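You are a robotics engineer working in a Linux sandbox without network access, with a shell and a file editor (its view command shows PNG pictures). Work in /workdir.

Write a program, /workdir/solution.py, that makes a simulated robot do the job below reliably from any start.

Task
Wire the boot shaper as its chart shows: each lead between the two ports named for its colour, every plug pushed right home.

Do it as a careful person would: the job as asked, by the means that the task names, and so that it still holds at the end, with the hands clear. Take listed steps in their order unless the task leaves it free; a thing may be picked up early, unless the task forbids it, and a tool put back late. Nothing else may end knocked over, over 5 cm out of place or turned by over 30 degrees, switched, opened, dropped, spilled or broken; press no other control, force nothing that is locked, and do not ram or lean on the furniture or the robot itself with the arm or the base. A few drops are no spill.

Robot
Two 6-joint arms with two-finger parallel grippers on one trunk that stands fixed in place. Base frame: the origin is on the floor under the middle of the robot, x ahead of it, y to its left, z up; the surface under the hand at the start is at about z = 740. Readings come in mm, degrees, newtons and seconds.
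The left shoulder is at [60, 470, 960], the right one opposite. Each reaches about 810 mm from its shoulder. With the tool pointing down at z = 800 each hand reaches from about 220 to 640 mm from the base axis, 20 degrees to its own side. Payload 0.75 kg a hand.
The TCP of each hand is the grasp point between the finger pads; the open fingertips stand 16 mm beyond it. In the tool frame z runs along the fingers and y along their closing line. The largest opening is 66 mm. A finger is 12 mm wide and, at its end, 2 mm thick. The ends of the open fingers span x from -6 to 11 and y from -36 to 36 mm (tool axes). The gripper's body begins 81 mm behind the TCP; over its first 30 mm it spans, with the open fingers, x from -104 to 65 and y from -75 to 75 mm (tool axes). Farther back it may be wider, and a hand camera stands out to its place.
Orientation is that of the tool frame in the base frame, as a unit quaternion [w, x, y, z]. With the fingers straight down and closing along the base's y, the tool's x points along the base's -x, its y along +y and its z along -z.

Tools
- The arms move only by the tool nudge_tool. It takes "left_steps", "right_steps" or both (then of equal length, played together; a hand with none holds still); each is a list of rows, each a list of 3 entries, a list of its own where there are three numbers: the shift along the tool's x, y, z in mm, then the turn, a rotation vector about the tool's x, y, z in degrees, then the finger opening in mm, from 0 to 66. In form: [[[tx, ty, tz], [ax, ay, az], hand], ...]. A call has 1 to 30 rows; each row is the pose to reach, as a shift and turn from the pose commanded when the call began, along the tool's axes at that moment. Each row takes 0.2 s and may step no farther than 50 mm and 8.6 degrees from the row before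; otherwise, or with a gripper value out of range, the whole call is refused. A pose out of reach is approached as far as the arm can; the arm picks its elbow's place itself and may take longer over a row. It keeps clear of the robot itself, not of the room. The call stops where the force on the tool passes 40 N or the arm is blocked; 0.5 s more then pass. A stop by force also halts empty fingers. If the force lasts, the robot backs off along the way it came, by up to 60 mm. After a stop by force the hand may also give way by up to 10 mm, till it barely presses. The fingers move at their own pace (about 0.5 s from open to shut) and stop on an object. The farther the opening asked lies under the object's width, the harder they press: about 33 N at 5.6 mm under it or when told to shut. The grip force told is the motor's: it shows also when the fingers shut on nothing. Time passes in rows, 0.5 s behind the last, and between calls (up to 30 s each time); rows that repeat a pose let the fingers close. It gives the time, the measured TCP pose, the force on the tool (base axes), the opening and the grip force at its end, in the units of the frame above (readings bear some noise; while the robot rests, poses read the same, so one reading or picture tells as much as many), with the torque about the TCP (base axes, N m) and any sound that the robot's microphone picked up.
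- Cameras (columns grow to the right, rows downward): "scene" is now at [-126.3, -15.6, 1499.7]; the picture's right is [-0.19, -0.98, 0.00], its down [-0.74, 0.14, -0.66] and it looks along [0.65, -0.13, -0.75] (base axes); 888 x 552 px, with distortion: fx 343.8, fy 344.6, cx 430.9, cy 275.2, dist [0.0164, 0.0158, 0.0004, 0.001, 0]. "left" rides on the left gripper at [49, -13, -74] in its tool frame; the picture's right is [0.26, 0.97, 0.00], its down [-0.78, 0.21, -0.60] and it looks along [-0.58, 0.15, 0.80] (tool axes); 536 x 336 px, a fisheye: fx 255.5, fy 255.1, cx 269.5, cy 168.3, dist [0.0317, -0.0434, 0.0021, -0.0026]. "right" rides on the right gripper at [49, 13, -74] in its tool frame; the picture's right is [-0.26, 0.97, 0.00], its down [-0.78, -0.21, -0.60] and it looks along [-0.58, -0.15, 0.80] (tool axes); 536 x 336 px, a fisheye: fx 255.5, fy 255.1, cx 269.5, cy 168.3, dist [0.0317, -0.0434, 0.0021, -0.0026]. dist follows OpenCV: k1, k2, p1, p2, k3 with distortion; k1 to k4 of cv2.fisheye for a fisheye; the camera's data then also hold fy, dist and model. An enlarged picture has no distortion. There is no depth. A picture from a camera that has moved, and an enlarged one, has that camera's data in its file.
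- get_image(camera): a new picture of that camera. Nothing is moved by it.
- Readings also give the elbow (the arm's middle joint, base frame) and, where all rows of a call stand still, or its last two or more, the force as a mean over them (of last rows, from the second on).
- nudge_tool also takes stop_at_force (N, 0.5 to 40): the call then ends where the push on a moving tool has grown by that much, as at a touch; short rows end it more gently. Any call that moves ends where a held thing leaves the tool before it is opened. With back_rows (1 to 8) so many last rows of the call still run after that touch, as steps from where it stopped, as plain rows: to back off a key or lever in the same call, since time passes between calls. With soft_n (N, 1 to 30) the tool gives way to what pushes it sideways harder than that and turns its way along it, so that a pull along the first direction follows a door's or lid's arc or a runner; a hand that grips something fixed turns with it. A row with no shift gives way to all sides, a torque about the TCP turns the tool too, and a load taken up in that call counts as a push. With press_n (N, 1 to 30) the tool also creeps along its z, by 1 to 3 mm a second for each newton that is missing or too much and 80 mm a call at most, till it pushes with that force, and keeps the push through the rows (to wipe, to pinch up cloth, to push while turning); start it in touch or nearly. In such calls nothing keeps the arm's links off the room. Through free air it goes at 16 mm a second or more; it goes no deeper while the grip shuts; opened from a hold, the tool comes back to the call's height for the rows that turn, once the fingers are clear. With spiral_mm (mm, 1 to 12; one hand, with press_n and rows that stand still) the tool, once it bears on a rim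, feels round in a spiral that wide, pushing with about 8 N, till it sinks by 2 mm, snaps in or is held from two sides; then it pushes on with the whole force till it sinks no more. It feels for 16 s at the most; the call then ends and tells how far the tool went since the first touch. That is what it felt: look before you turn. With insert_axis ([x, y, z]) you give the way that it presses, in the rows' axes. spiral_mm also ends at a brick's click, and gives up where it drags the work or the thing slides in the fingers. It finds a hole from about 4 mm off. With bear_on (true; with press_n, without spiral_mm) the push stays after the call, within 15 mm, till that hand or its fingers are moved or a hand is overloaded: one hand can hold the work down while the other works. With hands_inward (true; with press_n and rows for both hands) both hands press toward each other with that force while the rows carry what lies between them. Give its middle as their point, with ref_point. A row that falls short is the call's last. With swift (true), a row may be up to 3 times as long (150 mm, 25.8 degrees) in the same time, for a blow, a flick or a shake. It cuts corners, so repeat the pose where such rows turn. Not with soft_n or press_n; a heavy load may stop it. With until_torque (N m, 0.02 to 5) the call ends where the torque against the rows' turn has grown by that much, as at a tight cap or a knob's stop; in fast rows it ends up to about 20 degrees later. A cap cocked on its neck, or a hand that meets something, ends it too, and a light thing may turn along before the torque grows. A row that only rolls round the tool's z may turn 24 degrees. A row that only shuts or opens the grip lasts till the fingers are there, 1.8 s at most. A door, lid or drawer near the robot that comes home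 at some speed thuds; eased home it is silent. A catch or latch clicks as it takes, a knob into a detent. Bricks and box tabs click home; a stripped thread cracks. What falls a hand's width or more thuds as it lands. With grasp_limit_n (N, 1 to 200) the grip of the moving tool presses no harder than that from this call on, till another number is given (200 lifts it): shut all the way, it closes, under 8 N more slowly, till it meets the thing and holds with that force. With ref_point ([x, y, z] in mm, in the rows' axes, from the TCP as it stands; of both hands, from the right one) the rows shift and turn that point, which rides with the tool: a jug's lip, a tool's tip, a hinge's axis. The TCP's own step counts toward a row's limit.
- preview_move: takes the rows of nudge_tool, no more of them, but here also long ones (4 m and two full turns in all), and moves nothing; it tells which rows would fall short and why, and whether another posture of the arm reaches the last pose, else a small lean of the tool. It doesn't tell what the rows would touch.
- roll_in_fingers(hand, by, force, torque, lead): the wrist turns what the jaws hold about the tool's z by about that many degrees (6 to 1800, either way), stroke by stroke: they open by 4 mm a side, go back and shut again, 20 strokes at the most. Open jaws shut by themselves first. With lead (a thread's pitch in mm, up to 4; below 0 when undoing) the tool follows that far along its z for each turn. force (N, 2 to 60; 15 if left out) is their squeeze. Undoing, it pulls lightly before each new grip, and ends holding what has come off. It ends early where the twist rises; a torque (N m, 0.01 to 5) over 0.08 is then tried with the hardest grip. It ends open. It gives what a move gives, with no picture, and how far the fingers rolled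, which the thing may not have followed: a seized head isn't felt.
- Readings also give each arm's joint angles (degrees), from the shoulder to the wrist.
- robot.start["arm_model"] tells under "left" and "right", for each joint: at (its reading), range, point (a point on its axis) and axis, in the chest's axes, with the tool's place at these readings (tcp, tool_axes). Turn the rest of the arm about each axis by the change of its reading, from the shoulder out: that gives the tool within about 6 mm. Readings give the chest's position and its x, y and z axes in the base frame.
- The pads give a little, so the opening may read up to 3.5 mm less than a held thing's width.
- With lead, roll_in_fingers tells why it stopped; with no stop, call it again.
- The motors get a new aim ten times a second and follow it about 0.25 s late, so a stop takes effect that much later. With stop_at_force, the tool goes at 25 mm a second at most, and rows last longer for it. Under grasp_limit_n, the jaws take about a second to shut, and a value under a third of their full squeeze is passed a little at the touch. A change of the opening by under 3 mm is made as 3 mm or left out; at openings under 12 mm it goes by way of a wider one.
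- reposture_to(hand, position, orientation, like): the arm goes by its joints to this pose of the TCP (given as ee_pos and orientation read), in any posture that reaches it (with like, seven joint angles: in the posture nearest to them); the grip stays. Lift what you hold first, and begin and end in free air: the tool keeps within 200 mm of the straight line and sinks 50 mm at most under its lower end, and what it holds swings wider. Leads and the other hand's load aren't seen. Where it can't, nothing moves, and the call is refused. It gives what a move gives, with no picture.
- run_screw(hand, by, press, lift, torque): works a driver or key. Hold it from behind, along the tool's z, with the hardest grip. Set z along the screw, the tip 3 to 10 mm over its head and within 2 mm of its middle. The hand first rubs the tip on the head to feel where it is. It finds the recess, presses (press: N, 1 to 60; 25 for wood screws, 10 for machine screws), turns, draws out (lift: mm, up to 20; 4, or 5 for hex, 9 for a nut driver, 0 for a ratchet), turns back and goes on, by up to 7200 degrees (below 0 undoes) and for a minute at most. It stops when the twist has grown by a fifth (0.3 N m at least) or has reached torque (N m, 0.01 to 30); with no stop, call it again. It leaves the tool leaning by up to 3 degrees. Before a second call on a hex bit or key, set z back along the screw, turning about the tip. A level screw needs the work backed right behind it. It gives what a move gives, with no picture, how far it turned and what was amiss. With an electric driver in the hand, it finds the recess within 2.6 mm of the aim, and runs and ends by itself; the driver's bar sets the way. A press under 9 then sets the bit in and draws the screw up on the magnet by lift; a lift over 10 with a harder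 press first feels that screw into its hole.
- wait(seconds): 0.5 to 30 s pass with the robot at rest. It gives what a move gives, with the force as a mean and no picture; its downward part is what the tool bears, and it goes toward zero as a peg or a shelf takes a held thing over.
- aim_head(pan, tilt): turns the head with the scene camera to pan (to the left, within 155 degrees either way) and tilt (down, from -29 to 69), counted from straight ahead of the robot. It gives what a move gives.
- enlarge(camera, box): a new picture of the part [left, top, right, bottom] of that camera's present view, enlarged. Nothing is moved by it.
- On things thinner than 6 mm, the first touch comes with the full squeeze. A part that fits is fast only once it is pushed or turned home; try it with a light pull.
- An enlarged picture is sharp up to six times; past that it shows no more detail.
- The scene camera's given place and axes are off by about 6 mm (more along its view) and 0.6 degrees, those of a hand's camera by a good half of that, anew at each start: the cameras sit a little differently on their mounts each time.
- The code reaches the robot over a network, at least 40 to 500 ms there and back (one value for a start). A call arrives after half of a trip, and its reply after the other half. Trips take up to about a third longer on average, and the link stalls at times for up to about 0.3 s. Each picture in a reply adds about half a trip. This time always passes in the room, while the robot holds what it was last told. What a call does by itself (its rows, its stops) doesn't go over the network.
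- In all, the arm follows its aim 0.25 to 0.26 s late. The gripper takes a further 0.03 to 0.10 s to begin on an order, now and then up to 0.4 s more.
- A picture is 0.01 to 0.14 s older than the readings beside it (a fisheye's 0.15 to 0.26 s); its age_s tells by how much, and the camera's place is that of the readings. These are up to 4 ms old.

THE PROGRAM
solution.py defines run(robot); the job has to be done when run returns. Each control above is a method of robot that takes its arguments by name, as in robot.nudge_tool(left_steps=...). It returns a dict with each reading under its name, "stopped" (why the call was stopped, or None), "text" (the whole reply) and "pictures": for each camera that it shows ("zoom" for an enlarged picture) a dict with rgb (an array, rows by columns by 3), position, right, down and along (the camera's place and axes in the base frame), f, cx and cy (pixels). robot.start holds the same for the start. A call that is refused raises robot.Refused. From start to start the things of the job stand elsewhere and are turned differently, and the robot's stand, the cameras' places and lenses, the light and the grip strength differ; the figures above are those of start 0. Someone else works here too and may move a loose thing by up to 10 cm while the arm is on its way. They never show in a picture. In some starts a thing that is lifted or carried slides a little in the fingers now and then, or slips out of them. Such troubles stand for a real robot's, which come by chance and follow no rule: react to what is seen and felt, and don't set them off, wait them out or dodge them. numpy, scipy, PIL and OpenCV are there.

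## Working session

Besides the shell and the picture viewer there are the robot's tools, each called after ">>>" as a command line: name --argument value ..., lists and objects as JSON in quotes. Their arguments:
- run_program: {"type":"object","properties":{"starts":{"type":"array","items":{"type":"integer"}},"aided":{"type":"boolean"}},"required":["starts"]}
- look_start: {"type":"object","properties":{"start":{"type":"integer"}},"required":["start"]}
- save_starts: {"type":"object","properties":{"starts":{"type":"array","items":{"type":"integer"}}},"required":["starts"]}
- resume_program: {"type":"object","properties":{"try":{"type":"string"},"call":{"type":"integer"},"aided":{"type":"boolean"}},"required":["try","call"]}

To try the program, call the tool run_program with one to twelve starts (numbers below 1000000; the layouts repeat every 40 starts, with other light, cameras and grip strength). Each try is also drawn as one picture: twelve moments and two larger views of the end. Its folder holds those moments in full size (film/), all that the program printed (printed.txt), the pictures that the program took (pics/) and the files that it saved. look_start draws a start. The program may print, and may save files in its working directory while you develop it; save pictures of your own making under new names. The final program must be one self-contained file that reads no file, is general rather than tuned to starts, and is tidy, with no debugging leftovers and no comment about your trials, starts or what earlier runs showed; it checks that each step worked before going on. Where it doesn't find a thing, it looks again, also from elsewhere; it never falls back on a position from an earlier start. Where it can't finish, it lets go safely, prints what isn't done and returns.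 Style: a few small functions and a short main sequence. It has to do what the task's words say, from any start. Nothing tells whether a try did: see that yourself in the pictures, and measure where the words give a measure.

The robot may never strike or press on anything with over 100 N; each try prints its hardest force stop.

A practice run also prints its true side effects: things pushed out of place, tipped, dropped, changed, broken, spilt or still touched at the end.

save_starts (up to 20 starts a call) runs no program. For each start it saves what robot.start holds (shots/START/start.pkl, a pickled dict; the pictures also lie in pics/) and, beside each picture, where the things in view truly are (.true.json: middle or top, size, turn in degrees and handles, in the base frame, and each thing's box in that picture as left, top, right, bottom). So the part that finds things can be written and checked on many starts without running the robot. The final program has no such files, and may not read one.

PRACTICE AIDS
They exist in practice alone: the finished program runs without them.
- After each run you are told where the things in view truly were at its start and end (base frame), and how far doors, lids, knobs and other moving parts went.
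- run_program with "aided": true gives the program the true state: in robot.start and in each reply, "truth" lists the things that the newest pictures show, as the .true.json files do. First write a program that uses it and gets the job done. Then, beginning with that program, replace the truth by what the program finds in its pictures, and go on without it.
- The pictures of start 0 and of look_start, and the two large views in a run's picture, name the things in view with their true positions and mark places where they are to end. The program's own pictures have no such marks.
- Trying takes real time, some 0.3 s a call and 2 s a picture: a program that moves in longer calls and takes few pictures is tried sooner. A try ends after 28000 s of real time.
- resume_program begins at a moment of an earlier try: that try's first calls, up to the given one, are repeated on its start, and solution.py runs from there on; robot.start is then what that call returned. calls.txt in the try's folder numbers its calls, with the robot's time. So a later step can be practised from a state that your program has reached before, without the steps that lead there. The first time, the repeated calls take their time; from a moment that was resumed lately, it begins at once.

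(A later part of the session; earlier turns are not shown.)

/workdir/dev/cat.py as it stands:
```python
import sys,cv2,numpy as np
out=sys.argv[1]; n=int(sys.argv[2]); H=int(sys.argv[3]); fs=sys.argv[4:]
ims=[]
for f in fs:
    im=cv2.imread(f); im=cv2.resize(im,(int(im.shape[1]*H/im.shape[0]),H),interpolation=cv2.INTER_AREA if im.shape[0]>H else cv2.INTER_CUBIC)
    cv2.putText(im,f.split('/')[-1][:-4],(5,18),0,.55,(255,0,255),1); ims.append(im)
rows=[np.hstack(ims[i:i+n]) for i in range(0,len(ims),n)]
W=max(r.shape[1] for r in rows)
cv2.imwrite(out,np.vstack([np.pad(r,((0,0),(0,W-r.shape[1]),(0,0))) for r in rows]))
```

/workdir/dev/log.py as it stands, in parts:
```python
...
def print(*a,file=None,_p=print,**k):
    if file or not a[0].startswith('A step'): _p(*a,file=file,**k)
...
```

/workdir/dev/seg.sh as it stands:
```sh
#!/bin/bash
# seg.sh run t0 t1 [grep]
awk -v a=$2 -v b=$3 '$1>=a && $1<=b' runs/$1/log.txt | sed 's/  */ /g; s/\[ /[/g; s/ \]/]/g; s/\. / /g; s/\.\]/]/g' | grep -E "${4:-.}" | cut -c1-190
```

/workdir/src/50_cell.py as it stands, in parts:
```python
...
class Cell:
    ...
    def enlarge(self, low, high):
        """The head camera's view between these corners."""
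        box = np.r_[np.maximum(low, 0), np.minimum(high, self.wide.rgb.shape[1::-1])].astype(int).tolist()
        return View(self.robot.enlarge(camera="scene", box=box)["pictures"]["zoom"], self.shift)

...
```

```bash
cd /workdir && awk '$2>=314 && $2<=346' runs/027_start3/calls.txt; cat shots/3/pics/*scene.true.json | head -c 900; dev/seg.sh 027_start3 327 347 | cut -c1-200; dev/seg.sh 027_start10 430 440 | cut -c1-200; grep -n -B12 -A6 "pop" runs/027_start12/log.txt | sed 's/  */ /g' | cut -c1-200
```

```text
164 315.6 s nudge_tool
165 315.8 s enlarge
166 319.3 s nudge_tool
167 319.4 s enlarge
168 323.1 s nudge_tool
169 323.2 s enlarge
170 327.3 s nudge_tool
171 327.5 s enlarge
172 331.6 s nudge_tool
173 332.8 s nudge_tool
174 335.1 s nudge_tool
175 337.2 s nudge_tool
176 344.2 s nudge_tool
177 345.3 s nudge_tool
{"time_s": 0.0, "things": [{"name": "red lead", "centre": [454.0, 159.0, 744.0], "corners": [[415.0, 35.0, 747.0], [499.0, 195.0, 745.0], [400.0, 266.0, 747.0], [415.0, 35.0, 747.0]], "top_z": 748.0, "box": [265, 210, 379, 257]}, {"name": "red plug", "centre": [398.0, 298.0, 747.0], "size": [15.0, 15.0, 68.0], "yaw": -42.0, "tilt": 90, "foot_top_z": [740.0, 755.0], "box": [230, 252, 265, 263]}, {"name": "red plug", "centre": [417.0, 3.0, 747.0], "size": [15.0, 15.0, 68.0], "yaw": -117.0, "tilt": 90, "foot_top_z": [740.0, 755.0], "box": [379, 231, 412, 242]}, {"name": "green lead", "centre": [417.0, -275.0, 743.0], "corners": [[457.0, -245.0, 742.0], [412.0, -150.0, 746.0], [334.0, -368.0, 746.0], [334.0, -368.0, 746.0]], "top_z": 746.0, "box": [470, 205, 583, 251]}, {"name": "green plug", "centre": [420.0, -127.0, 746.0], "size": [12.0, 12.0, 52.0], "yaw": -31.0, "tilt": 90, "foot_top_z" 327.3 push [0 0 -25] err [-0.1 -0.1 2.5] F [-6.0, -2.4, 3.9] g 11.2
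 327.3 look v056 pad [-2.1 0.1 2.6] tilt 60 rot [-2 -5 -1] [100 100 100] disc d [-0.4 -0.2 0] 90 tip [-0.3 0.1] gap 1.6 lean [3 0] tz [(799, 2)]
 331.6 ! heard: snap
 331.6 push [1 0 -29] err [0.1 -0 3.2] F [-7.3, -1.8, 6.4] g 11.2
 335.1 grip 25 200 -> 25.3 0.1 [525.2 -234.8 811.1]
 337.2 INSERTED RIGHT FORM PROBE True true [363, -187, 746]t90 [530, -234, 799]t2
 346.2 SURVEY v057 yellow (366,-186,746 y168 p0) | true [363, -187, 746]t90 [528, -234, 800]t2
 346.2 conf (367,-186,744 y168 p0)3.9/1.00 (358,-183,758 y168 p-40)3.4/1.00 (367,-186,744 y-0 p0)1.9/0.64 (362,-185,761 y-0 p-40)2.1/0.55
 346.2 PLAN right (366,-186,746 y168 p0) t90/0 c0 -> (339,-208,747 y127 p10) PROBE R
 432.8 ! heard: snap
 432.8 push [0 1 -15] err [0.5 0.1 0.3] F [3.6, 4.5, -0.3] g 11.3
 435.2 grip 25 200 -> 25.4 0.0 [567.3 -83.6 808.9]
 437.2 INSERTED RIGHT FORM PROBE True true [366, 20, 750]t71 [579, -85, 799]t1
268- 927.2 down [369.2 54.8 755.1] err [ 0.3 -1.9 -6.8] F [-5.4, 7.7, 9.9] dt 7.5 g 24.9
269- 928.9 grip 0 200 -> 11.2 32.9 [368.9 54.1 755.1]
270- 934.7 ! stopped in row 12 (left hand): F passed its limit at 47 N 
271- 934.7 RECOVER Trouble('the left arm was held up: stopped in row 12 (left hand): the force on the tool passed its limit at 47 N (the readings are from after the stop
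272- 936.4 ! stopped in row 3 (left hand): F passed its limit at 44 N 
273- 943.7 grip 25 200 -> 16.5 0.2 [301.6 180. 847.4]
274- 945.9 move 5 [312.3 159.6 894.5] err [ 0.3 -5.3 -4.7] rot [-0.9 -0.4 0.2] sag [ 0. -1.7 -0.2 -0.2 -0.1 0.2] touch
275- 945.9 TROUBLE Trouble('the left arm was held up: stopped in row 3 (left hand): the force on the tool passed its limit at 44 N (the readings are from after the stop); the commanded pose is now the
276- 947.5 ! stopped in row 3 (left hand): F passed its limit at 40 N 
277- 947.5 TROUBLE Trouble('the left arm was held up: stopped in row 3 (left hand): the force on the tool passed its limit at 40 N (the readings are from after the stop); the commanded pose is now the
278- 950.3 ! stopped in row 5 (left hand): F passed its limit at 40 N 
279- 950.3 TROUBLE Trouble('the left arm was held up: stopped in row 5 (left hand): the force on the tool passed its limit at 40 N (the readings are from after the stop); the commanded pose is now the
280: 952.1 ! heard: pop | stopped in row 4 (left hand): F passed its limit at 40 N 
281- 952.1 TROUBLE Trouble('the left arm was held up: stopped in row 4 (left hand): the force on the tool passed its limit at 40 N (the readings are from after the stop); the commanded pose is now the
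282- 957.5 SURVEY v117 green | true [304, 165, 749]t75 [509, -63, 763]t28
283- 957.5 conf (303,169,745 y126 p0)3.0/0.66 (303,168,746 y-42 p0)1.7/0.62 (523,-63,743 y30 p0)2.3/0.69 (519,-70,740 y-144 p0)2.4/0.29
284- 957.5 PLAN left CABLE (399,93,746 y142 p0) t90/0 c0 -> (274,-19,746 y142 p0) 
285- 970.0 cable v118 (382,77,746 y142 p0) guess (399,93,746 y142 p0)
286- 972.9 cable v119 (389,83,746 y139 p0) guess (382,77,746 y142 p0)
```

```bash
cd /workdir && cat > solution.py <<'EOF'
import numpy as np
from scipy.spatial.transform import Rotation
def run(robot):
    hand='right'
    def tr(tag,r):
        p=robot.enlarge(camera=hand,box=[150,0,390,260])
        print(tag,r['right_ee_pos'],r['right_contact_force'],[l for l in r['text'].split('\n') if 'heard' in l or 'stopped' in l],[(x['centre'],x['tilt'],x.get('foot_top_z')) for x in p['truth'] if x['name']=='yellow plug' and x['centre'][2]>780])
    w,x,y,z=robot.start['right_orientation']; R=Rotation.from_quat([x,y,z,w]).as_matrix()
    def go(dz,g=0):
        s=(R.T@np.array([0,0,dz])).tolist()
        r=robot.nudge_tool(right_steps=[[s,[0,0,0],g]]*5); tr(f'dz {dz} g {g}',r)
    tr('start',robot.start)
    go(3); go(2); go(0,25); go(0,0); go(-3); go(-3); go(-3); go(-3); go(-3); go(12); go(3); go(3); go(3); go(0,25)
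EOF
```

```text
(no output)
```

>>> resume_program --try "027_start3" --call 172 --aided true

```text
start 3: the program ran to its end; ended at 361 s after 29 calls; force stops 0; side effects: none; picture: runs/028_start3/film.png
truly, at the start (base frame, mm): red lead middle [454.0, 159.0, 744.0]; red plug middle [398.0, 298.0, 747.0], turned -42.0 degrees; red plug middle [417.0, 3.0, 747.0], turned -117.0 degrees; green lead middle [417.0, -275.0, 743.0]; green plug middle [420.0, -127.0, 746.0], turned -31.0 degrees; green plug middle [326.0, -391.0, 746.0], turned 71.0 degrees; black lead middle [442.0, 260.0, 743.0]; black plug middle [391.0, 400.0, 746.0], turned -13.0 degrees; black plug middle [392.0, 120.0, 746.0], turned -167.0 degrees; yellow lead middle [318.0, -319.0, 743.0]; yellow plug middle [237.0, -204.0, 746.0], turned 12.0 degrees; yellow plug middle [323.0, -470.0, 746.0], turned -179.0 degrees; blue lead middle [407.0, -341.0, 745.0]; blue plug middle [462.0, -198.0, 747.0], turned -158.0 degrees; blue plug middle [433.0, -493.0, 747.0], turned -23.0 degrees
truly, at the end (base frame, mm): red lead middle [579.0, 201.0, 831.0]; red plug middle [529.0, 290.0, 789.0], turned -76.0 degrees; red plug middle [532.0, 112.0, 789.0], turned 178.0 degrees; green lead middle [417.0, -275.0, 743.0]; green plug middle [420.0, -127.0, 746.0], turned -31.0 degrees; green plug middle [326.0, -391.0, 746.0], turned 163.0 degrees; black lead middle [442.0, 260.0, 743.0]; black plug middle [391.0, 400.0, 746.0], turned -13.0 degrees; black plug middle [392.0, 120.0, 746.0], turned -167.0 degrees; yellow lead middle [487.0, -170.0, 796.0]; yellow plug middle [363.0, -187.0, 746.0], turned -6.0 degrees; yellow plug middle [529.0, -234.0, 803.0],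 turned 179.0 degrees; blue lead middle [534.0, -209.0, 818.0]; blue plug middle [529.0, -290.0, 789.0], turned 0.0 degrees; blue plug middle [532.0, -112.0, 789.0], turned -179.0 degrees; pressure stud middle [267.0, 681.0, 758.0], turned -90.0 degrees
truly, parts that move: spares box lid flap turns from 90 (shut) to 0 (open) degrees: 0 at the start, 0 to 0 on the way, 0 at the end
start [525.5, -234.9, 810.7] [-7.5, -1.4, 5.6] ['heard: snap'] [([530.0, -234.0, 798.0], 2, [772.0, 824.0])]
dz 3 g 0 [525.4, -234.9, 810.9] [-5.6, -1.2, 3.4] [] [([530.0, -234.0, 798.0], 2, [772.0, 824.0])]
dz 2 g 0 [525.4, -234.8, 811.2] [-4.3, -0.3, -0.7] [] [([530.0, -234.0, 798.0], 2, [772.0, 825.0])]
dz 0 g 25 [525.2, -234.7, 811.4] [-0.3, -1.0, -0.9] [] [([528.0, -234.0, 800.0], 2, [774.0, 826.0])]
dz 0 g 0 [525.1, -234.7, 811.4] [-0.8, 0.2, 0.9] [] [([529.0, -234.0, 800.0], 1, [774.0, 826.0])]
dz -3 g 0 [525.4, -234.8, 811.3] [-6.0, -0.5, 1.6] [] [([529.0, -234.0, 800.0], 1, [774.0, 826.0])]
dz -3 g 0 [525.5, -234.9, 811.3] [-9.6, -2.7, 6.2] [] [([529.0, -234.0, 800.0], 1, [774.0, 826.0])]
dz -3 g 0 [525.7, -235.0, 811.3] [-13.4, -8.6, 8.9] [] [([529.0, -234.0, 800.0], 0, [774.0, 826.0])]
dz -3 g 0 [526.2, -234.9, 811.5] [-17.2, -8.0, 13.1] [] [([529.0, -234.0, 800.0], 0, [774.0, 826.0])]
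dz -3 g 0 [526.5, -234.8, 811.1] [-16.1, -8.4, 16.3] [] [([530.0, -234.0, 800.0], 1, [774.0, 826.0])]
dz 12 g 0 [526.3, -234.7, 811.3] [0.0, -0.6, -2.3] [] [([530.0, -234.0, 800.0], 2, [774.0, 826.0])]
dz 3 g 0 [526.3, -234.8, 811.5] [3.6, 1.8, -5.7] [] [([530.0, -234.0, 800.0], 2, [774.0, 827.0])]
dz 3 g 0 [526.3, -234.9, 813.4] [6.6, 4.6, -8.1] [] [([530.0, -234.0, 802.0], 2, [776.0, 828.0])]
dz 3 g 0 [526.4, -234.7, 814.3] [6.7, 3.6, -8.8] [] [([530.0, -234.0, 803.0], 2, [777.0, 829.0])]
dz 0 g 25 [526.3, -235.0, 814.3] [0.3, -0.4, -1.0] [] [([529.0, -234.0, 803.0], 1, [777.0, 829.0])]
```

```bash
cd /workdir && ls runs/028_start3/pics | tail -8; f=$(ls runs/028_start3/pics/*.png | sed -n '1p;4p;9p;15p'); python dev/cat.py tmp/a.png 2 560 $f
```

```text
230_zoom.json
230_zoom.png
232_zoom.json
232_zoom.png
234_zoom.json
234_zoom.png
237_zoom.json
237_zoom.png
```

View /workdir/tmp/a.png

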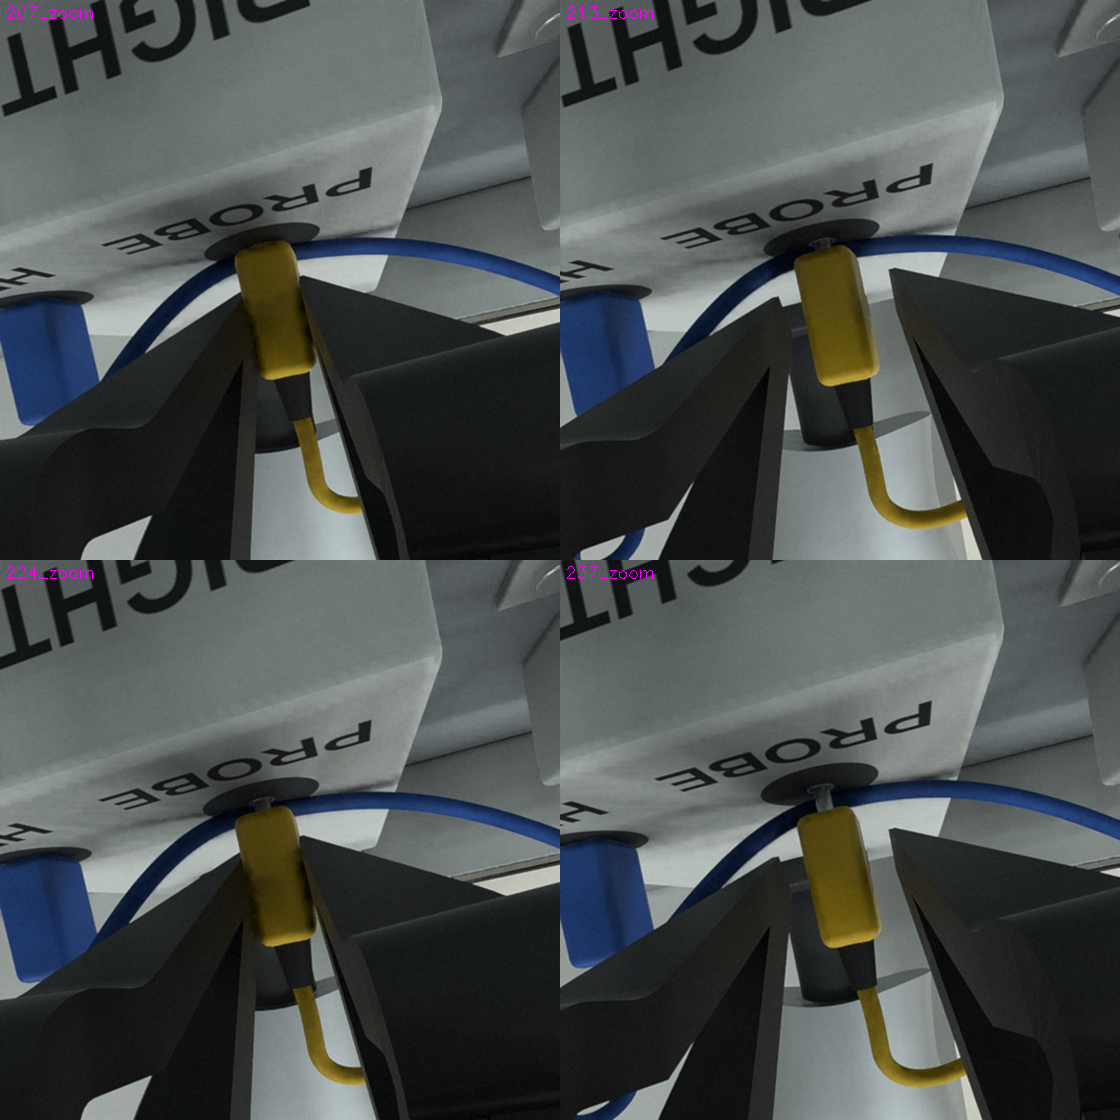

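```bash
cd /workdir && dev/seg.sh 027_start12 835 896 'look' | cut -c1-60 | tail -8;  python dev/cat.py tmp/a.png 3 460 runs/027_start18/v09[79]*.jpg runs/027_start1/v10[02]*.jpg $(dev/seg.sh 027_start12 835 896 'look' | awk '{print "runs/027_start12/"$3"*.jpg"}' | sed -n '3p;$p')
```

```text
 854.3 look v106 pad [-23.4 -0.8 0] tilt 48 rot [1 7 2] [100
 856.5 look v107 pad [-25.5 0.1 0.3] tilt 48 rot [1 7 2] [10
 858.9 look v108 pad [-26.1 0.1 0.5] tilt 49 rot [1 6 2] [10
 863.5 look v109 pad [-26.2 -0.1 0.9] tilt 49 rot [1 6 2] [1
 868.3 look v110 pad [-26.4 0.5 1.2] tilt 50 rot [0 5 2] [10
 873.5 look v111 pad [-26.3 0.3 1] tilt 50 rot [0 5 2] [100 
 878.6 look v112 pad [-26.2 0.3 0.8] tilt 50 rot [0 5 2] [10
 884.2 look v113 pad [-25.8 0.3 0.5] tilt 49 rot [0 6 2] [10
```

View /workdir/tmp/a.png

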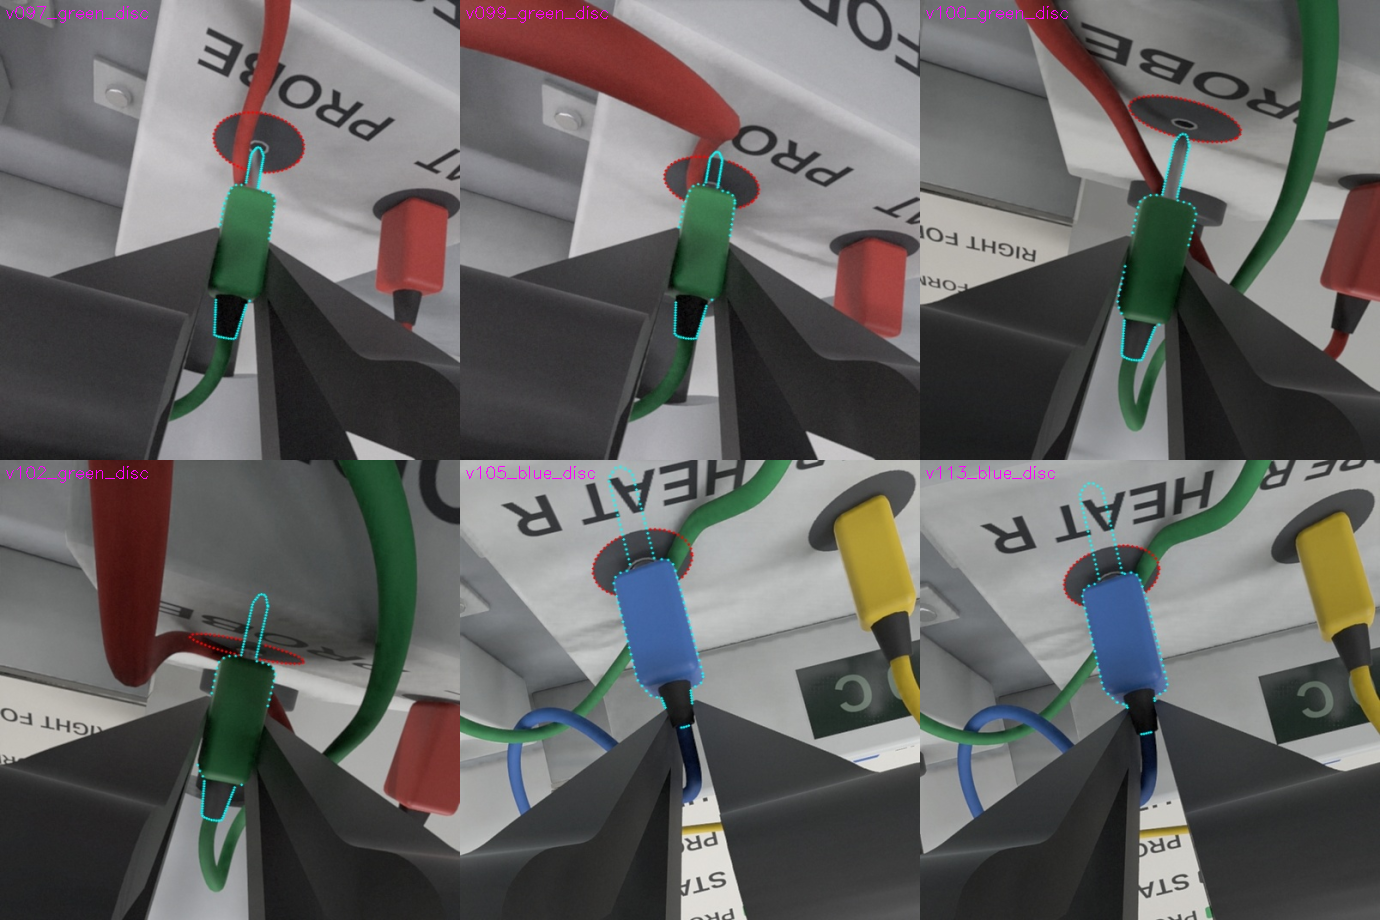

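```bash
cd /workdir && fs=""; for s in 3 18 1 4 6 9 10 22; do f=$(awk '/INSERTED/{n++} n==4 && /SURVEY/{print $3; exit}' runs/027_start$s/log.txt); fs="$fs $(ls runs/027_start$s/${f}*.jpg)"; done; python - $fs <<'EOF'
import sys,cv2,numpy as np
ims=[]
for f in sys.argv[1:]:
    im=cv2.imread(f); h,w=im.shape[:2]
    im=im[:int(h*.72),int(w*.14):int(w*.86)]; im=cv2.resize(im,(800,330)); cv2.putText(im,f.split('/')[1],(5,15),0,.5,(255,0,255)); ims.append(im)
cv2.imwrite('tmp/a.png',np.vstack([np.hstack(ims[i:i+2]) for i in range(0,8,2)]))
EOF
```

```text
(no output)
```

View /workdir/tmp/a.png

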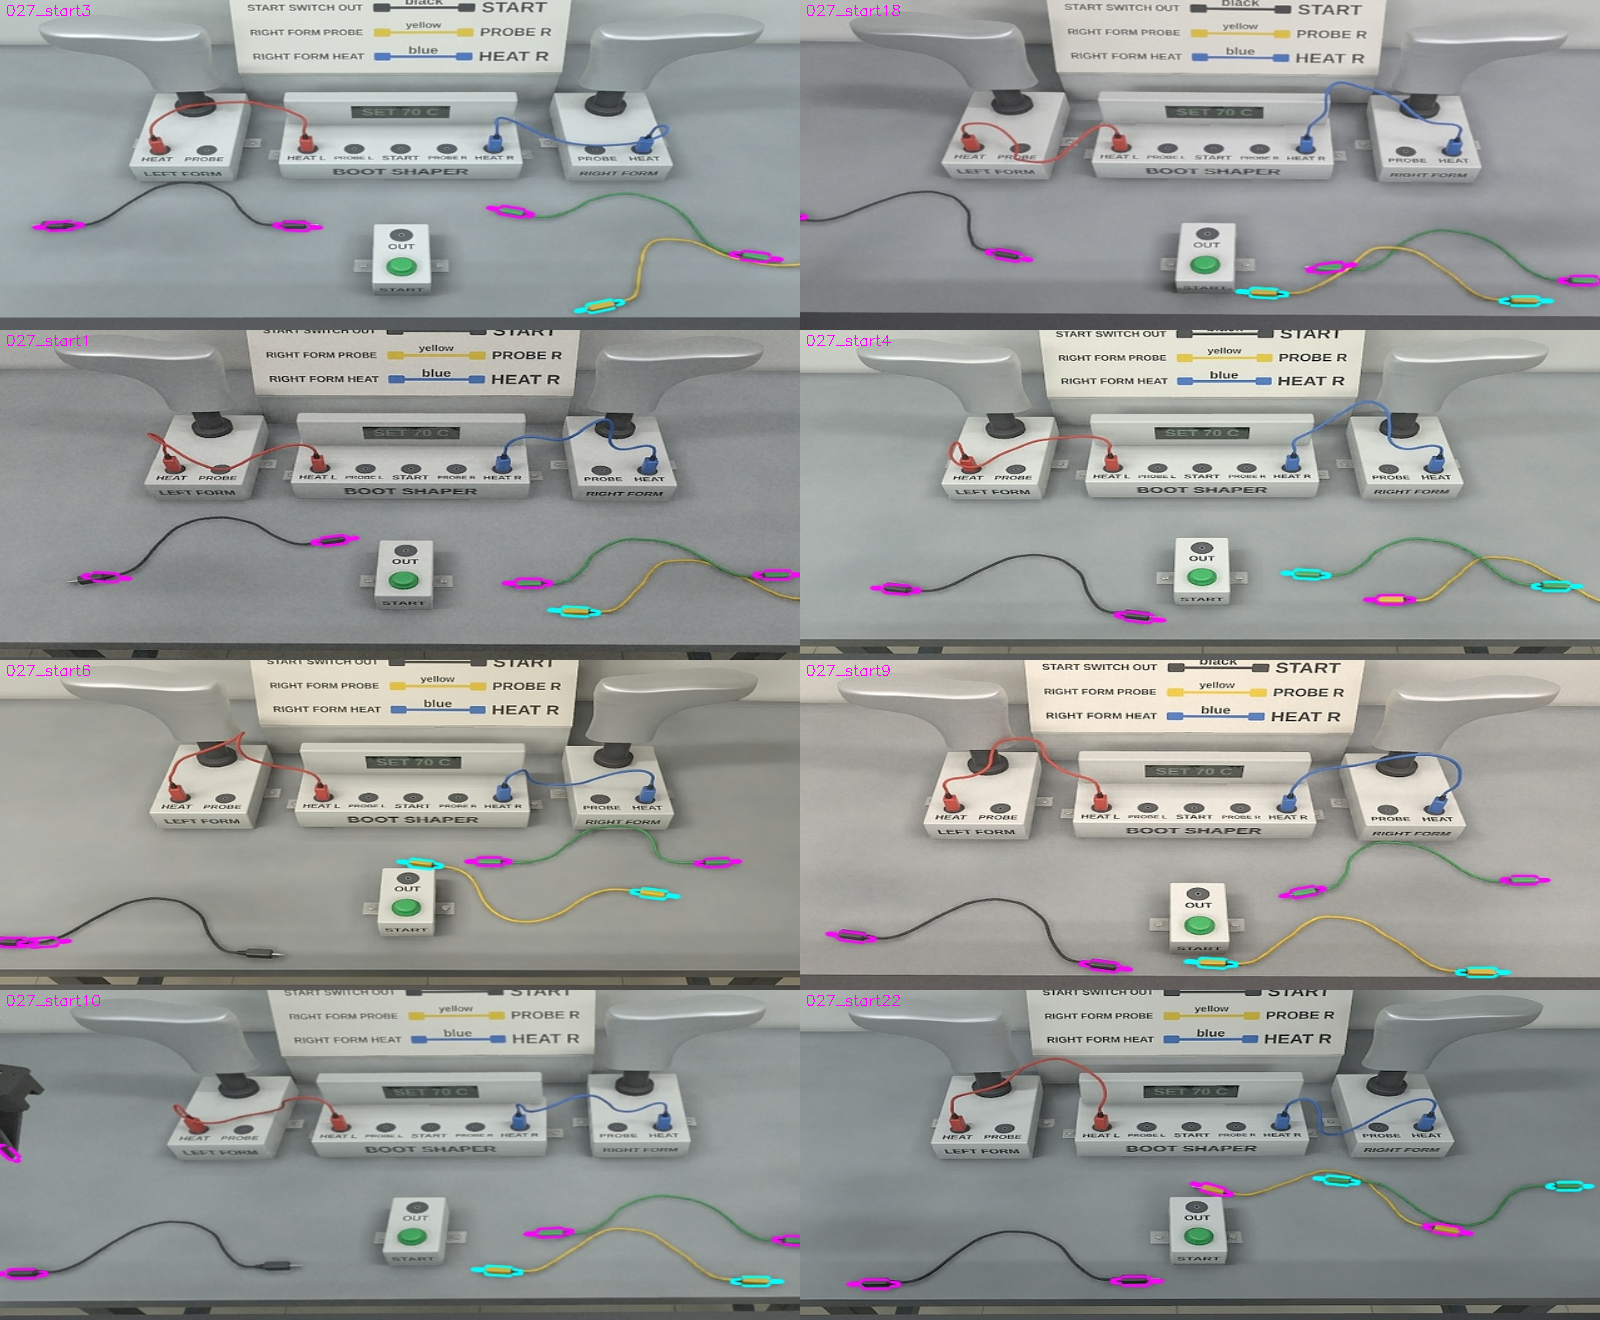

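```bash
cd /workdir && dev/seg.sh 027_start9 860 1100 'PLAN|!|INSERTED|TROUBLE|ENTERED|grip|END|move' | tail -22 | cut -c1-170; echo; dev/seg.sh 027_start2 395 520 'PLAN|!|INSERTED|TROUBLE|ENTERED|grip|END|move' | head -22 | cut -c1-170; ls runs/027_start9/film | tail -5; python dev/cat.py tmp/a.png 2 520 $(ls runs/027_start9/film/* | tail -2) $(ls runs/027_start2/film/* | tail -2)
```

```text
 868.6 PLAN right (331,-19,746 y168 p-0) t72/0r45 c99 -> (404,-236,746 y-97 p-0) 
 885.0 move 5 [381.8 -30.8 759.5] err [23.5 -5.8 11.6] rot [1.4 -1.9 -0.9] sag [0.3 -1.1 -0.4 0.1 0.2 0.1] touch
 887.6 move 7 [382.2 -30.3 759.5] err [23.9 -5.3 20.6] rot [1.5 -1.9 -1.2] sag [0.3 -1.1 -0.4 0.1 0.2 0.1] touch
 891.9 grip 0 200 -> 2.9 24.6 [381.3 -33.5 756.1]
 902.7 grip 0 4 -> 3.6 5.1 [387.8 -171.6 775.6]
 908.9 grip 25 200 -> 24.3 0.1 [389.9 -176.9 761.2]
 918.0 PLAN right (310,-112,746 y-168 p-0) t55/0 c49 -> START
 938.8 grip 0 200 -> 15.0 25.3 [322.7 -117.7 763.2]
 948.2 grip 0 4 -> 12.1 5.3 [333.8 -124.7 775.8]
 950.4 move 5 [327.3 -118.8 763.8] err [4.9 -1.3 4.2] rot [0.2 -0.4 -0.5] sag [-0 -1.3 -0.4 0.1 0.2 0.2] touch
 955.8 grip 0 200 -> 11.4 25.4 [325.5 -117 760.6]
 978.7 move 5 [540.6 -57.6 825.4] err [-0 1.4 6.6] rot [-0.1 -0.3 -0] sag [-0 -1.6 -0.4 -0.5 -0 0.2] touch
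 981.7 ENTERED True az 0 q [53 53 75 -88 47 115]
 985.8 ! heard: snap
 988.7 grip 25 200 -> 25.3 0.1 [541.3 -56.4 814.4]
 990.8 INSERTED START True true [344, -50, 797]t1 [532, -50, 803]t1
 994.0 ! stopped in row 11 (right hand): F passed its limit at 40 N 
 994.0 END real 1724

 401.0 PLAN left (448,226,746 y66 p0) t55/0 c26 -> START
 422.8 grip 0 200 -> 11.2 30.6 [445.4 221.1 755.3]
 441.3 move 6 [579 54.3 825.4] err [1.1 -0.6 6.1] rot [0 -0.4 0] sag [-0 -1.5 -0.6 -0.3 0 0.5] touch
 444.0 ENTERED True az -10 q [-47 52 73 90 30 -109]
 447.9 ! heard: snap
 450.4 grip 25 200 -> 25.3 0.0 [578 54.9 813.7]
 452.4 INSERTED START True true [582, 50, 803]t1 [394, 50, 797]t0
 454.4 ! stopped in row 5 (left hand): F passed its limit at 40 N 
 454.4 TROUBLE Trouble('the left arm was held up: stopped in row 5 (left hand): the force on the tool passed its limit at 40 N (the readings are from after the stop); the
 456.2 ! stopped in row 5 (left hand): F passed its limit at 40 N 
 456.2 TROUBLE Trouble('the left arm was held up: stopped in row 5 (left hand): the force on the tool passed its limit at 40 N (the readings are from after the stop); the
 458.0 ! stopped in row 5 (left hand): F passed its limit at 40 N 
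 458.0 TROUBLE Trouble('the left arm was held up: stopped in row 5 (left hand): the force on the tool passed its limit at 40 N (the readings are from after the stop); the
 459.8 ! stopped in row 5 (left hand): F passed its limit at 40 N 
 459.8 TROUBLE Trouble('the left arm was held up: stopped in row 5 (left hand): the force on the tool passed its limit at 40 N (the readings are from after the stop); the
 461.6 ! stopped in row 5 (left hand): F passed its limit at 40 N 
 461.6 TROUBLE Trouble('the left arm was held up: stopped in row 5 (left hand): the force on the tool passed its limit at 40 N (the readings are from after the stop); the
 463.4 ! stopped in row 5 (left hand): F passed its limit at 40 N 
 463.4 TROUBLE Trouble('the left arm was held up: stopped in row 5 (left hand): the force on the tool passed its limit at 40 N (the readings are from after the stop); the
 465.2 ! stopped in row 5 (left hand): F passed its limit at 40 N 
 465.2 TROUBLE Trouble('the left arm was held up: stopped in row 5 (left hand): the force on the tool passed its limit at 40 N (the readings are from after the stop); the
 467.0 ! stopped in row 5 (left hand): F passed its limit at 40 N 
07_448s.png
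08_628s.png
09_742s.png
10_879s.png
11_994s.png
```

View /workdir/tmp/a.png

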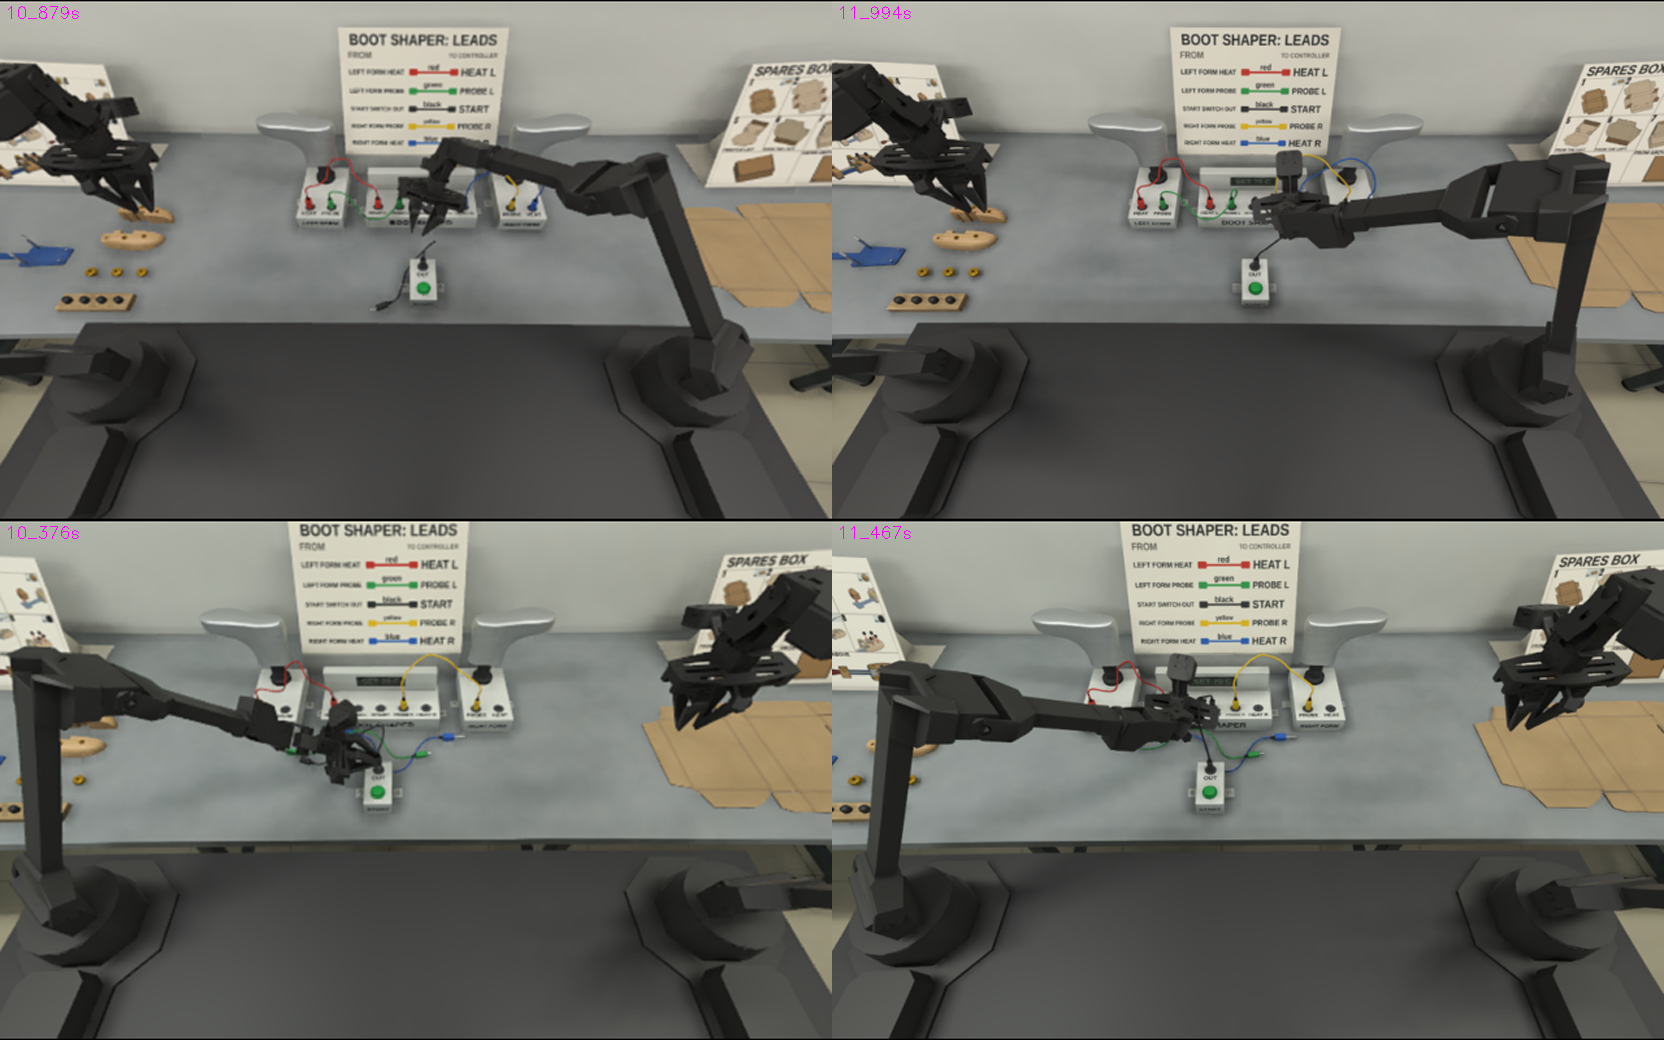

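```bash
cd /workdir && dev/seg.sh 027_start1 780 881 'PLAN|!|INSERTED|TROUBLE|held|grip|SURVEY|port|DOUBT' | cut -c1-170; echo; python dev/cat.py tmp/a.png 3 400 runs/027_start1/v09[3-9]*.jpg runs/027_start1/v103*.jpg
```

```text
 780.0 ! stopped in row 4 (left hand): F passed its limit at 40 N 
 780.0 TROUBLE Trouble('the left arm was held up: stopped in row 4 (left hand): the force on the tool passed its limit at 40 N (the readings are from after the stop); the
 786.0 SURVEY v093 green (487,91,746 y-126 p0) (474,248,746 y156 p0) | true [468, 250, 750]t70 [483, 91, 750]t84
 786.0 PLAN left (474,248,746 y156 p0) t90/0 c13 -> (366,319,747 y118 p10) LEFT FORM PROBE
 810.5 grip 0 200 -> 11.2 33.0 [475.2 241.2 756.7]
 820.4 grip 0 4 -> 11.9 6.3 [376.2 287 773]
 830.3 grip 0 200 -> 11.2 33.5 [361.4 312.4 747.9]
 832.2 held v096 True pad [-3.3 -0.2 -4.1] tilt 64 rot [2 -9 1] [100 100 99] gap 11.2
 840.1 port v097 LEFT FORM PROBE off [-14.2 -6.2 -3.6] -67:1.92 -7:3.65 -6:3.66 -7:3.64 50:2.72
 864.4 ! heard: snap
 867.7 grip 25 200 -> 25.2 0.1 [566.7 282.3 803.7]
 870.0 INSERTED LEFT FORM PROBE True true [579, 284, 799]t0 [605, 162, 795]t100
 880.4 SURVEY v103 green | true [578, 284, 800]t2 [605, 164, 796]t103
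```

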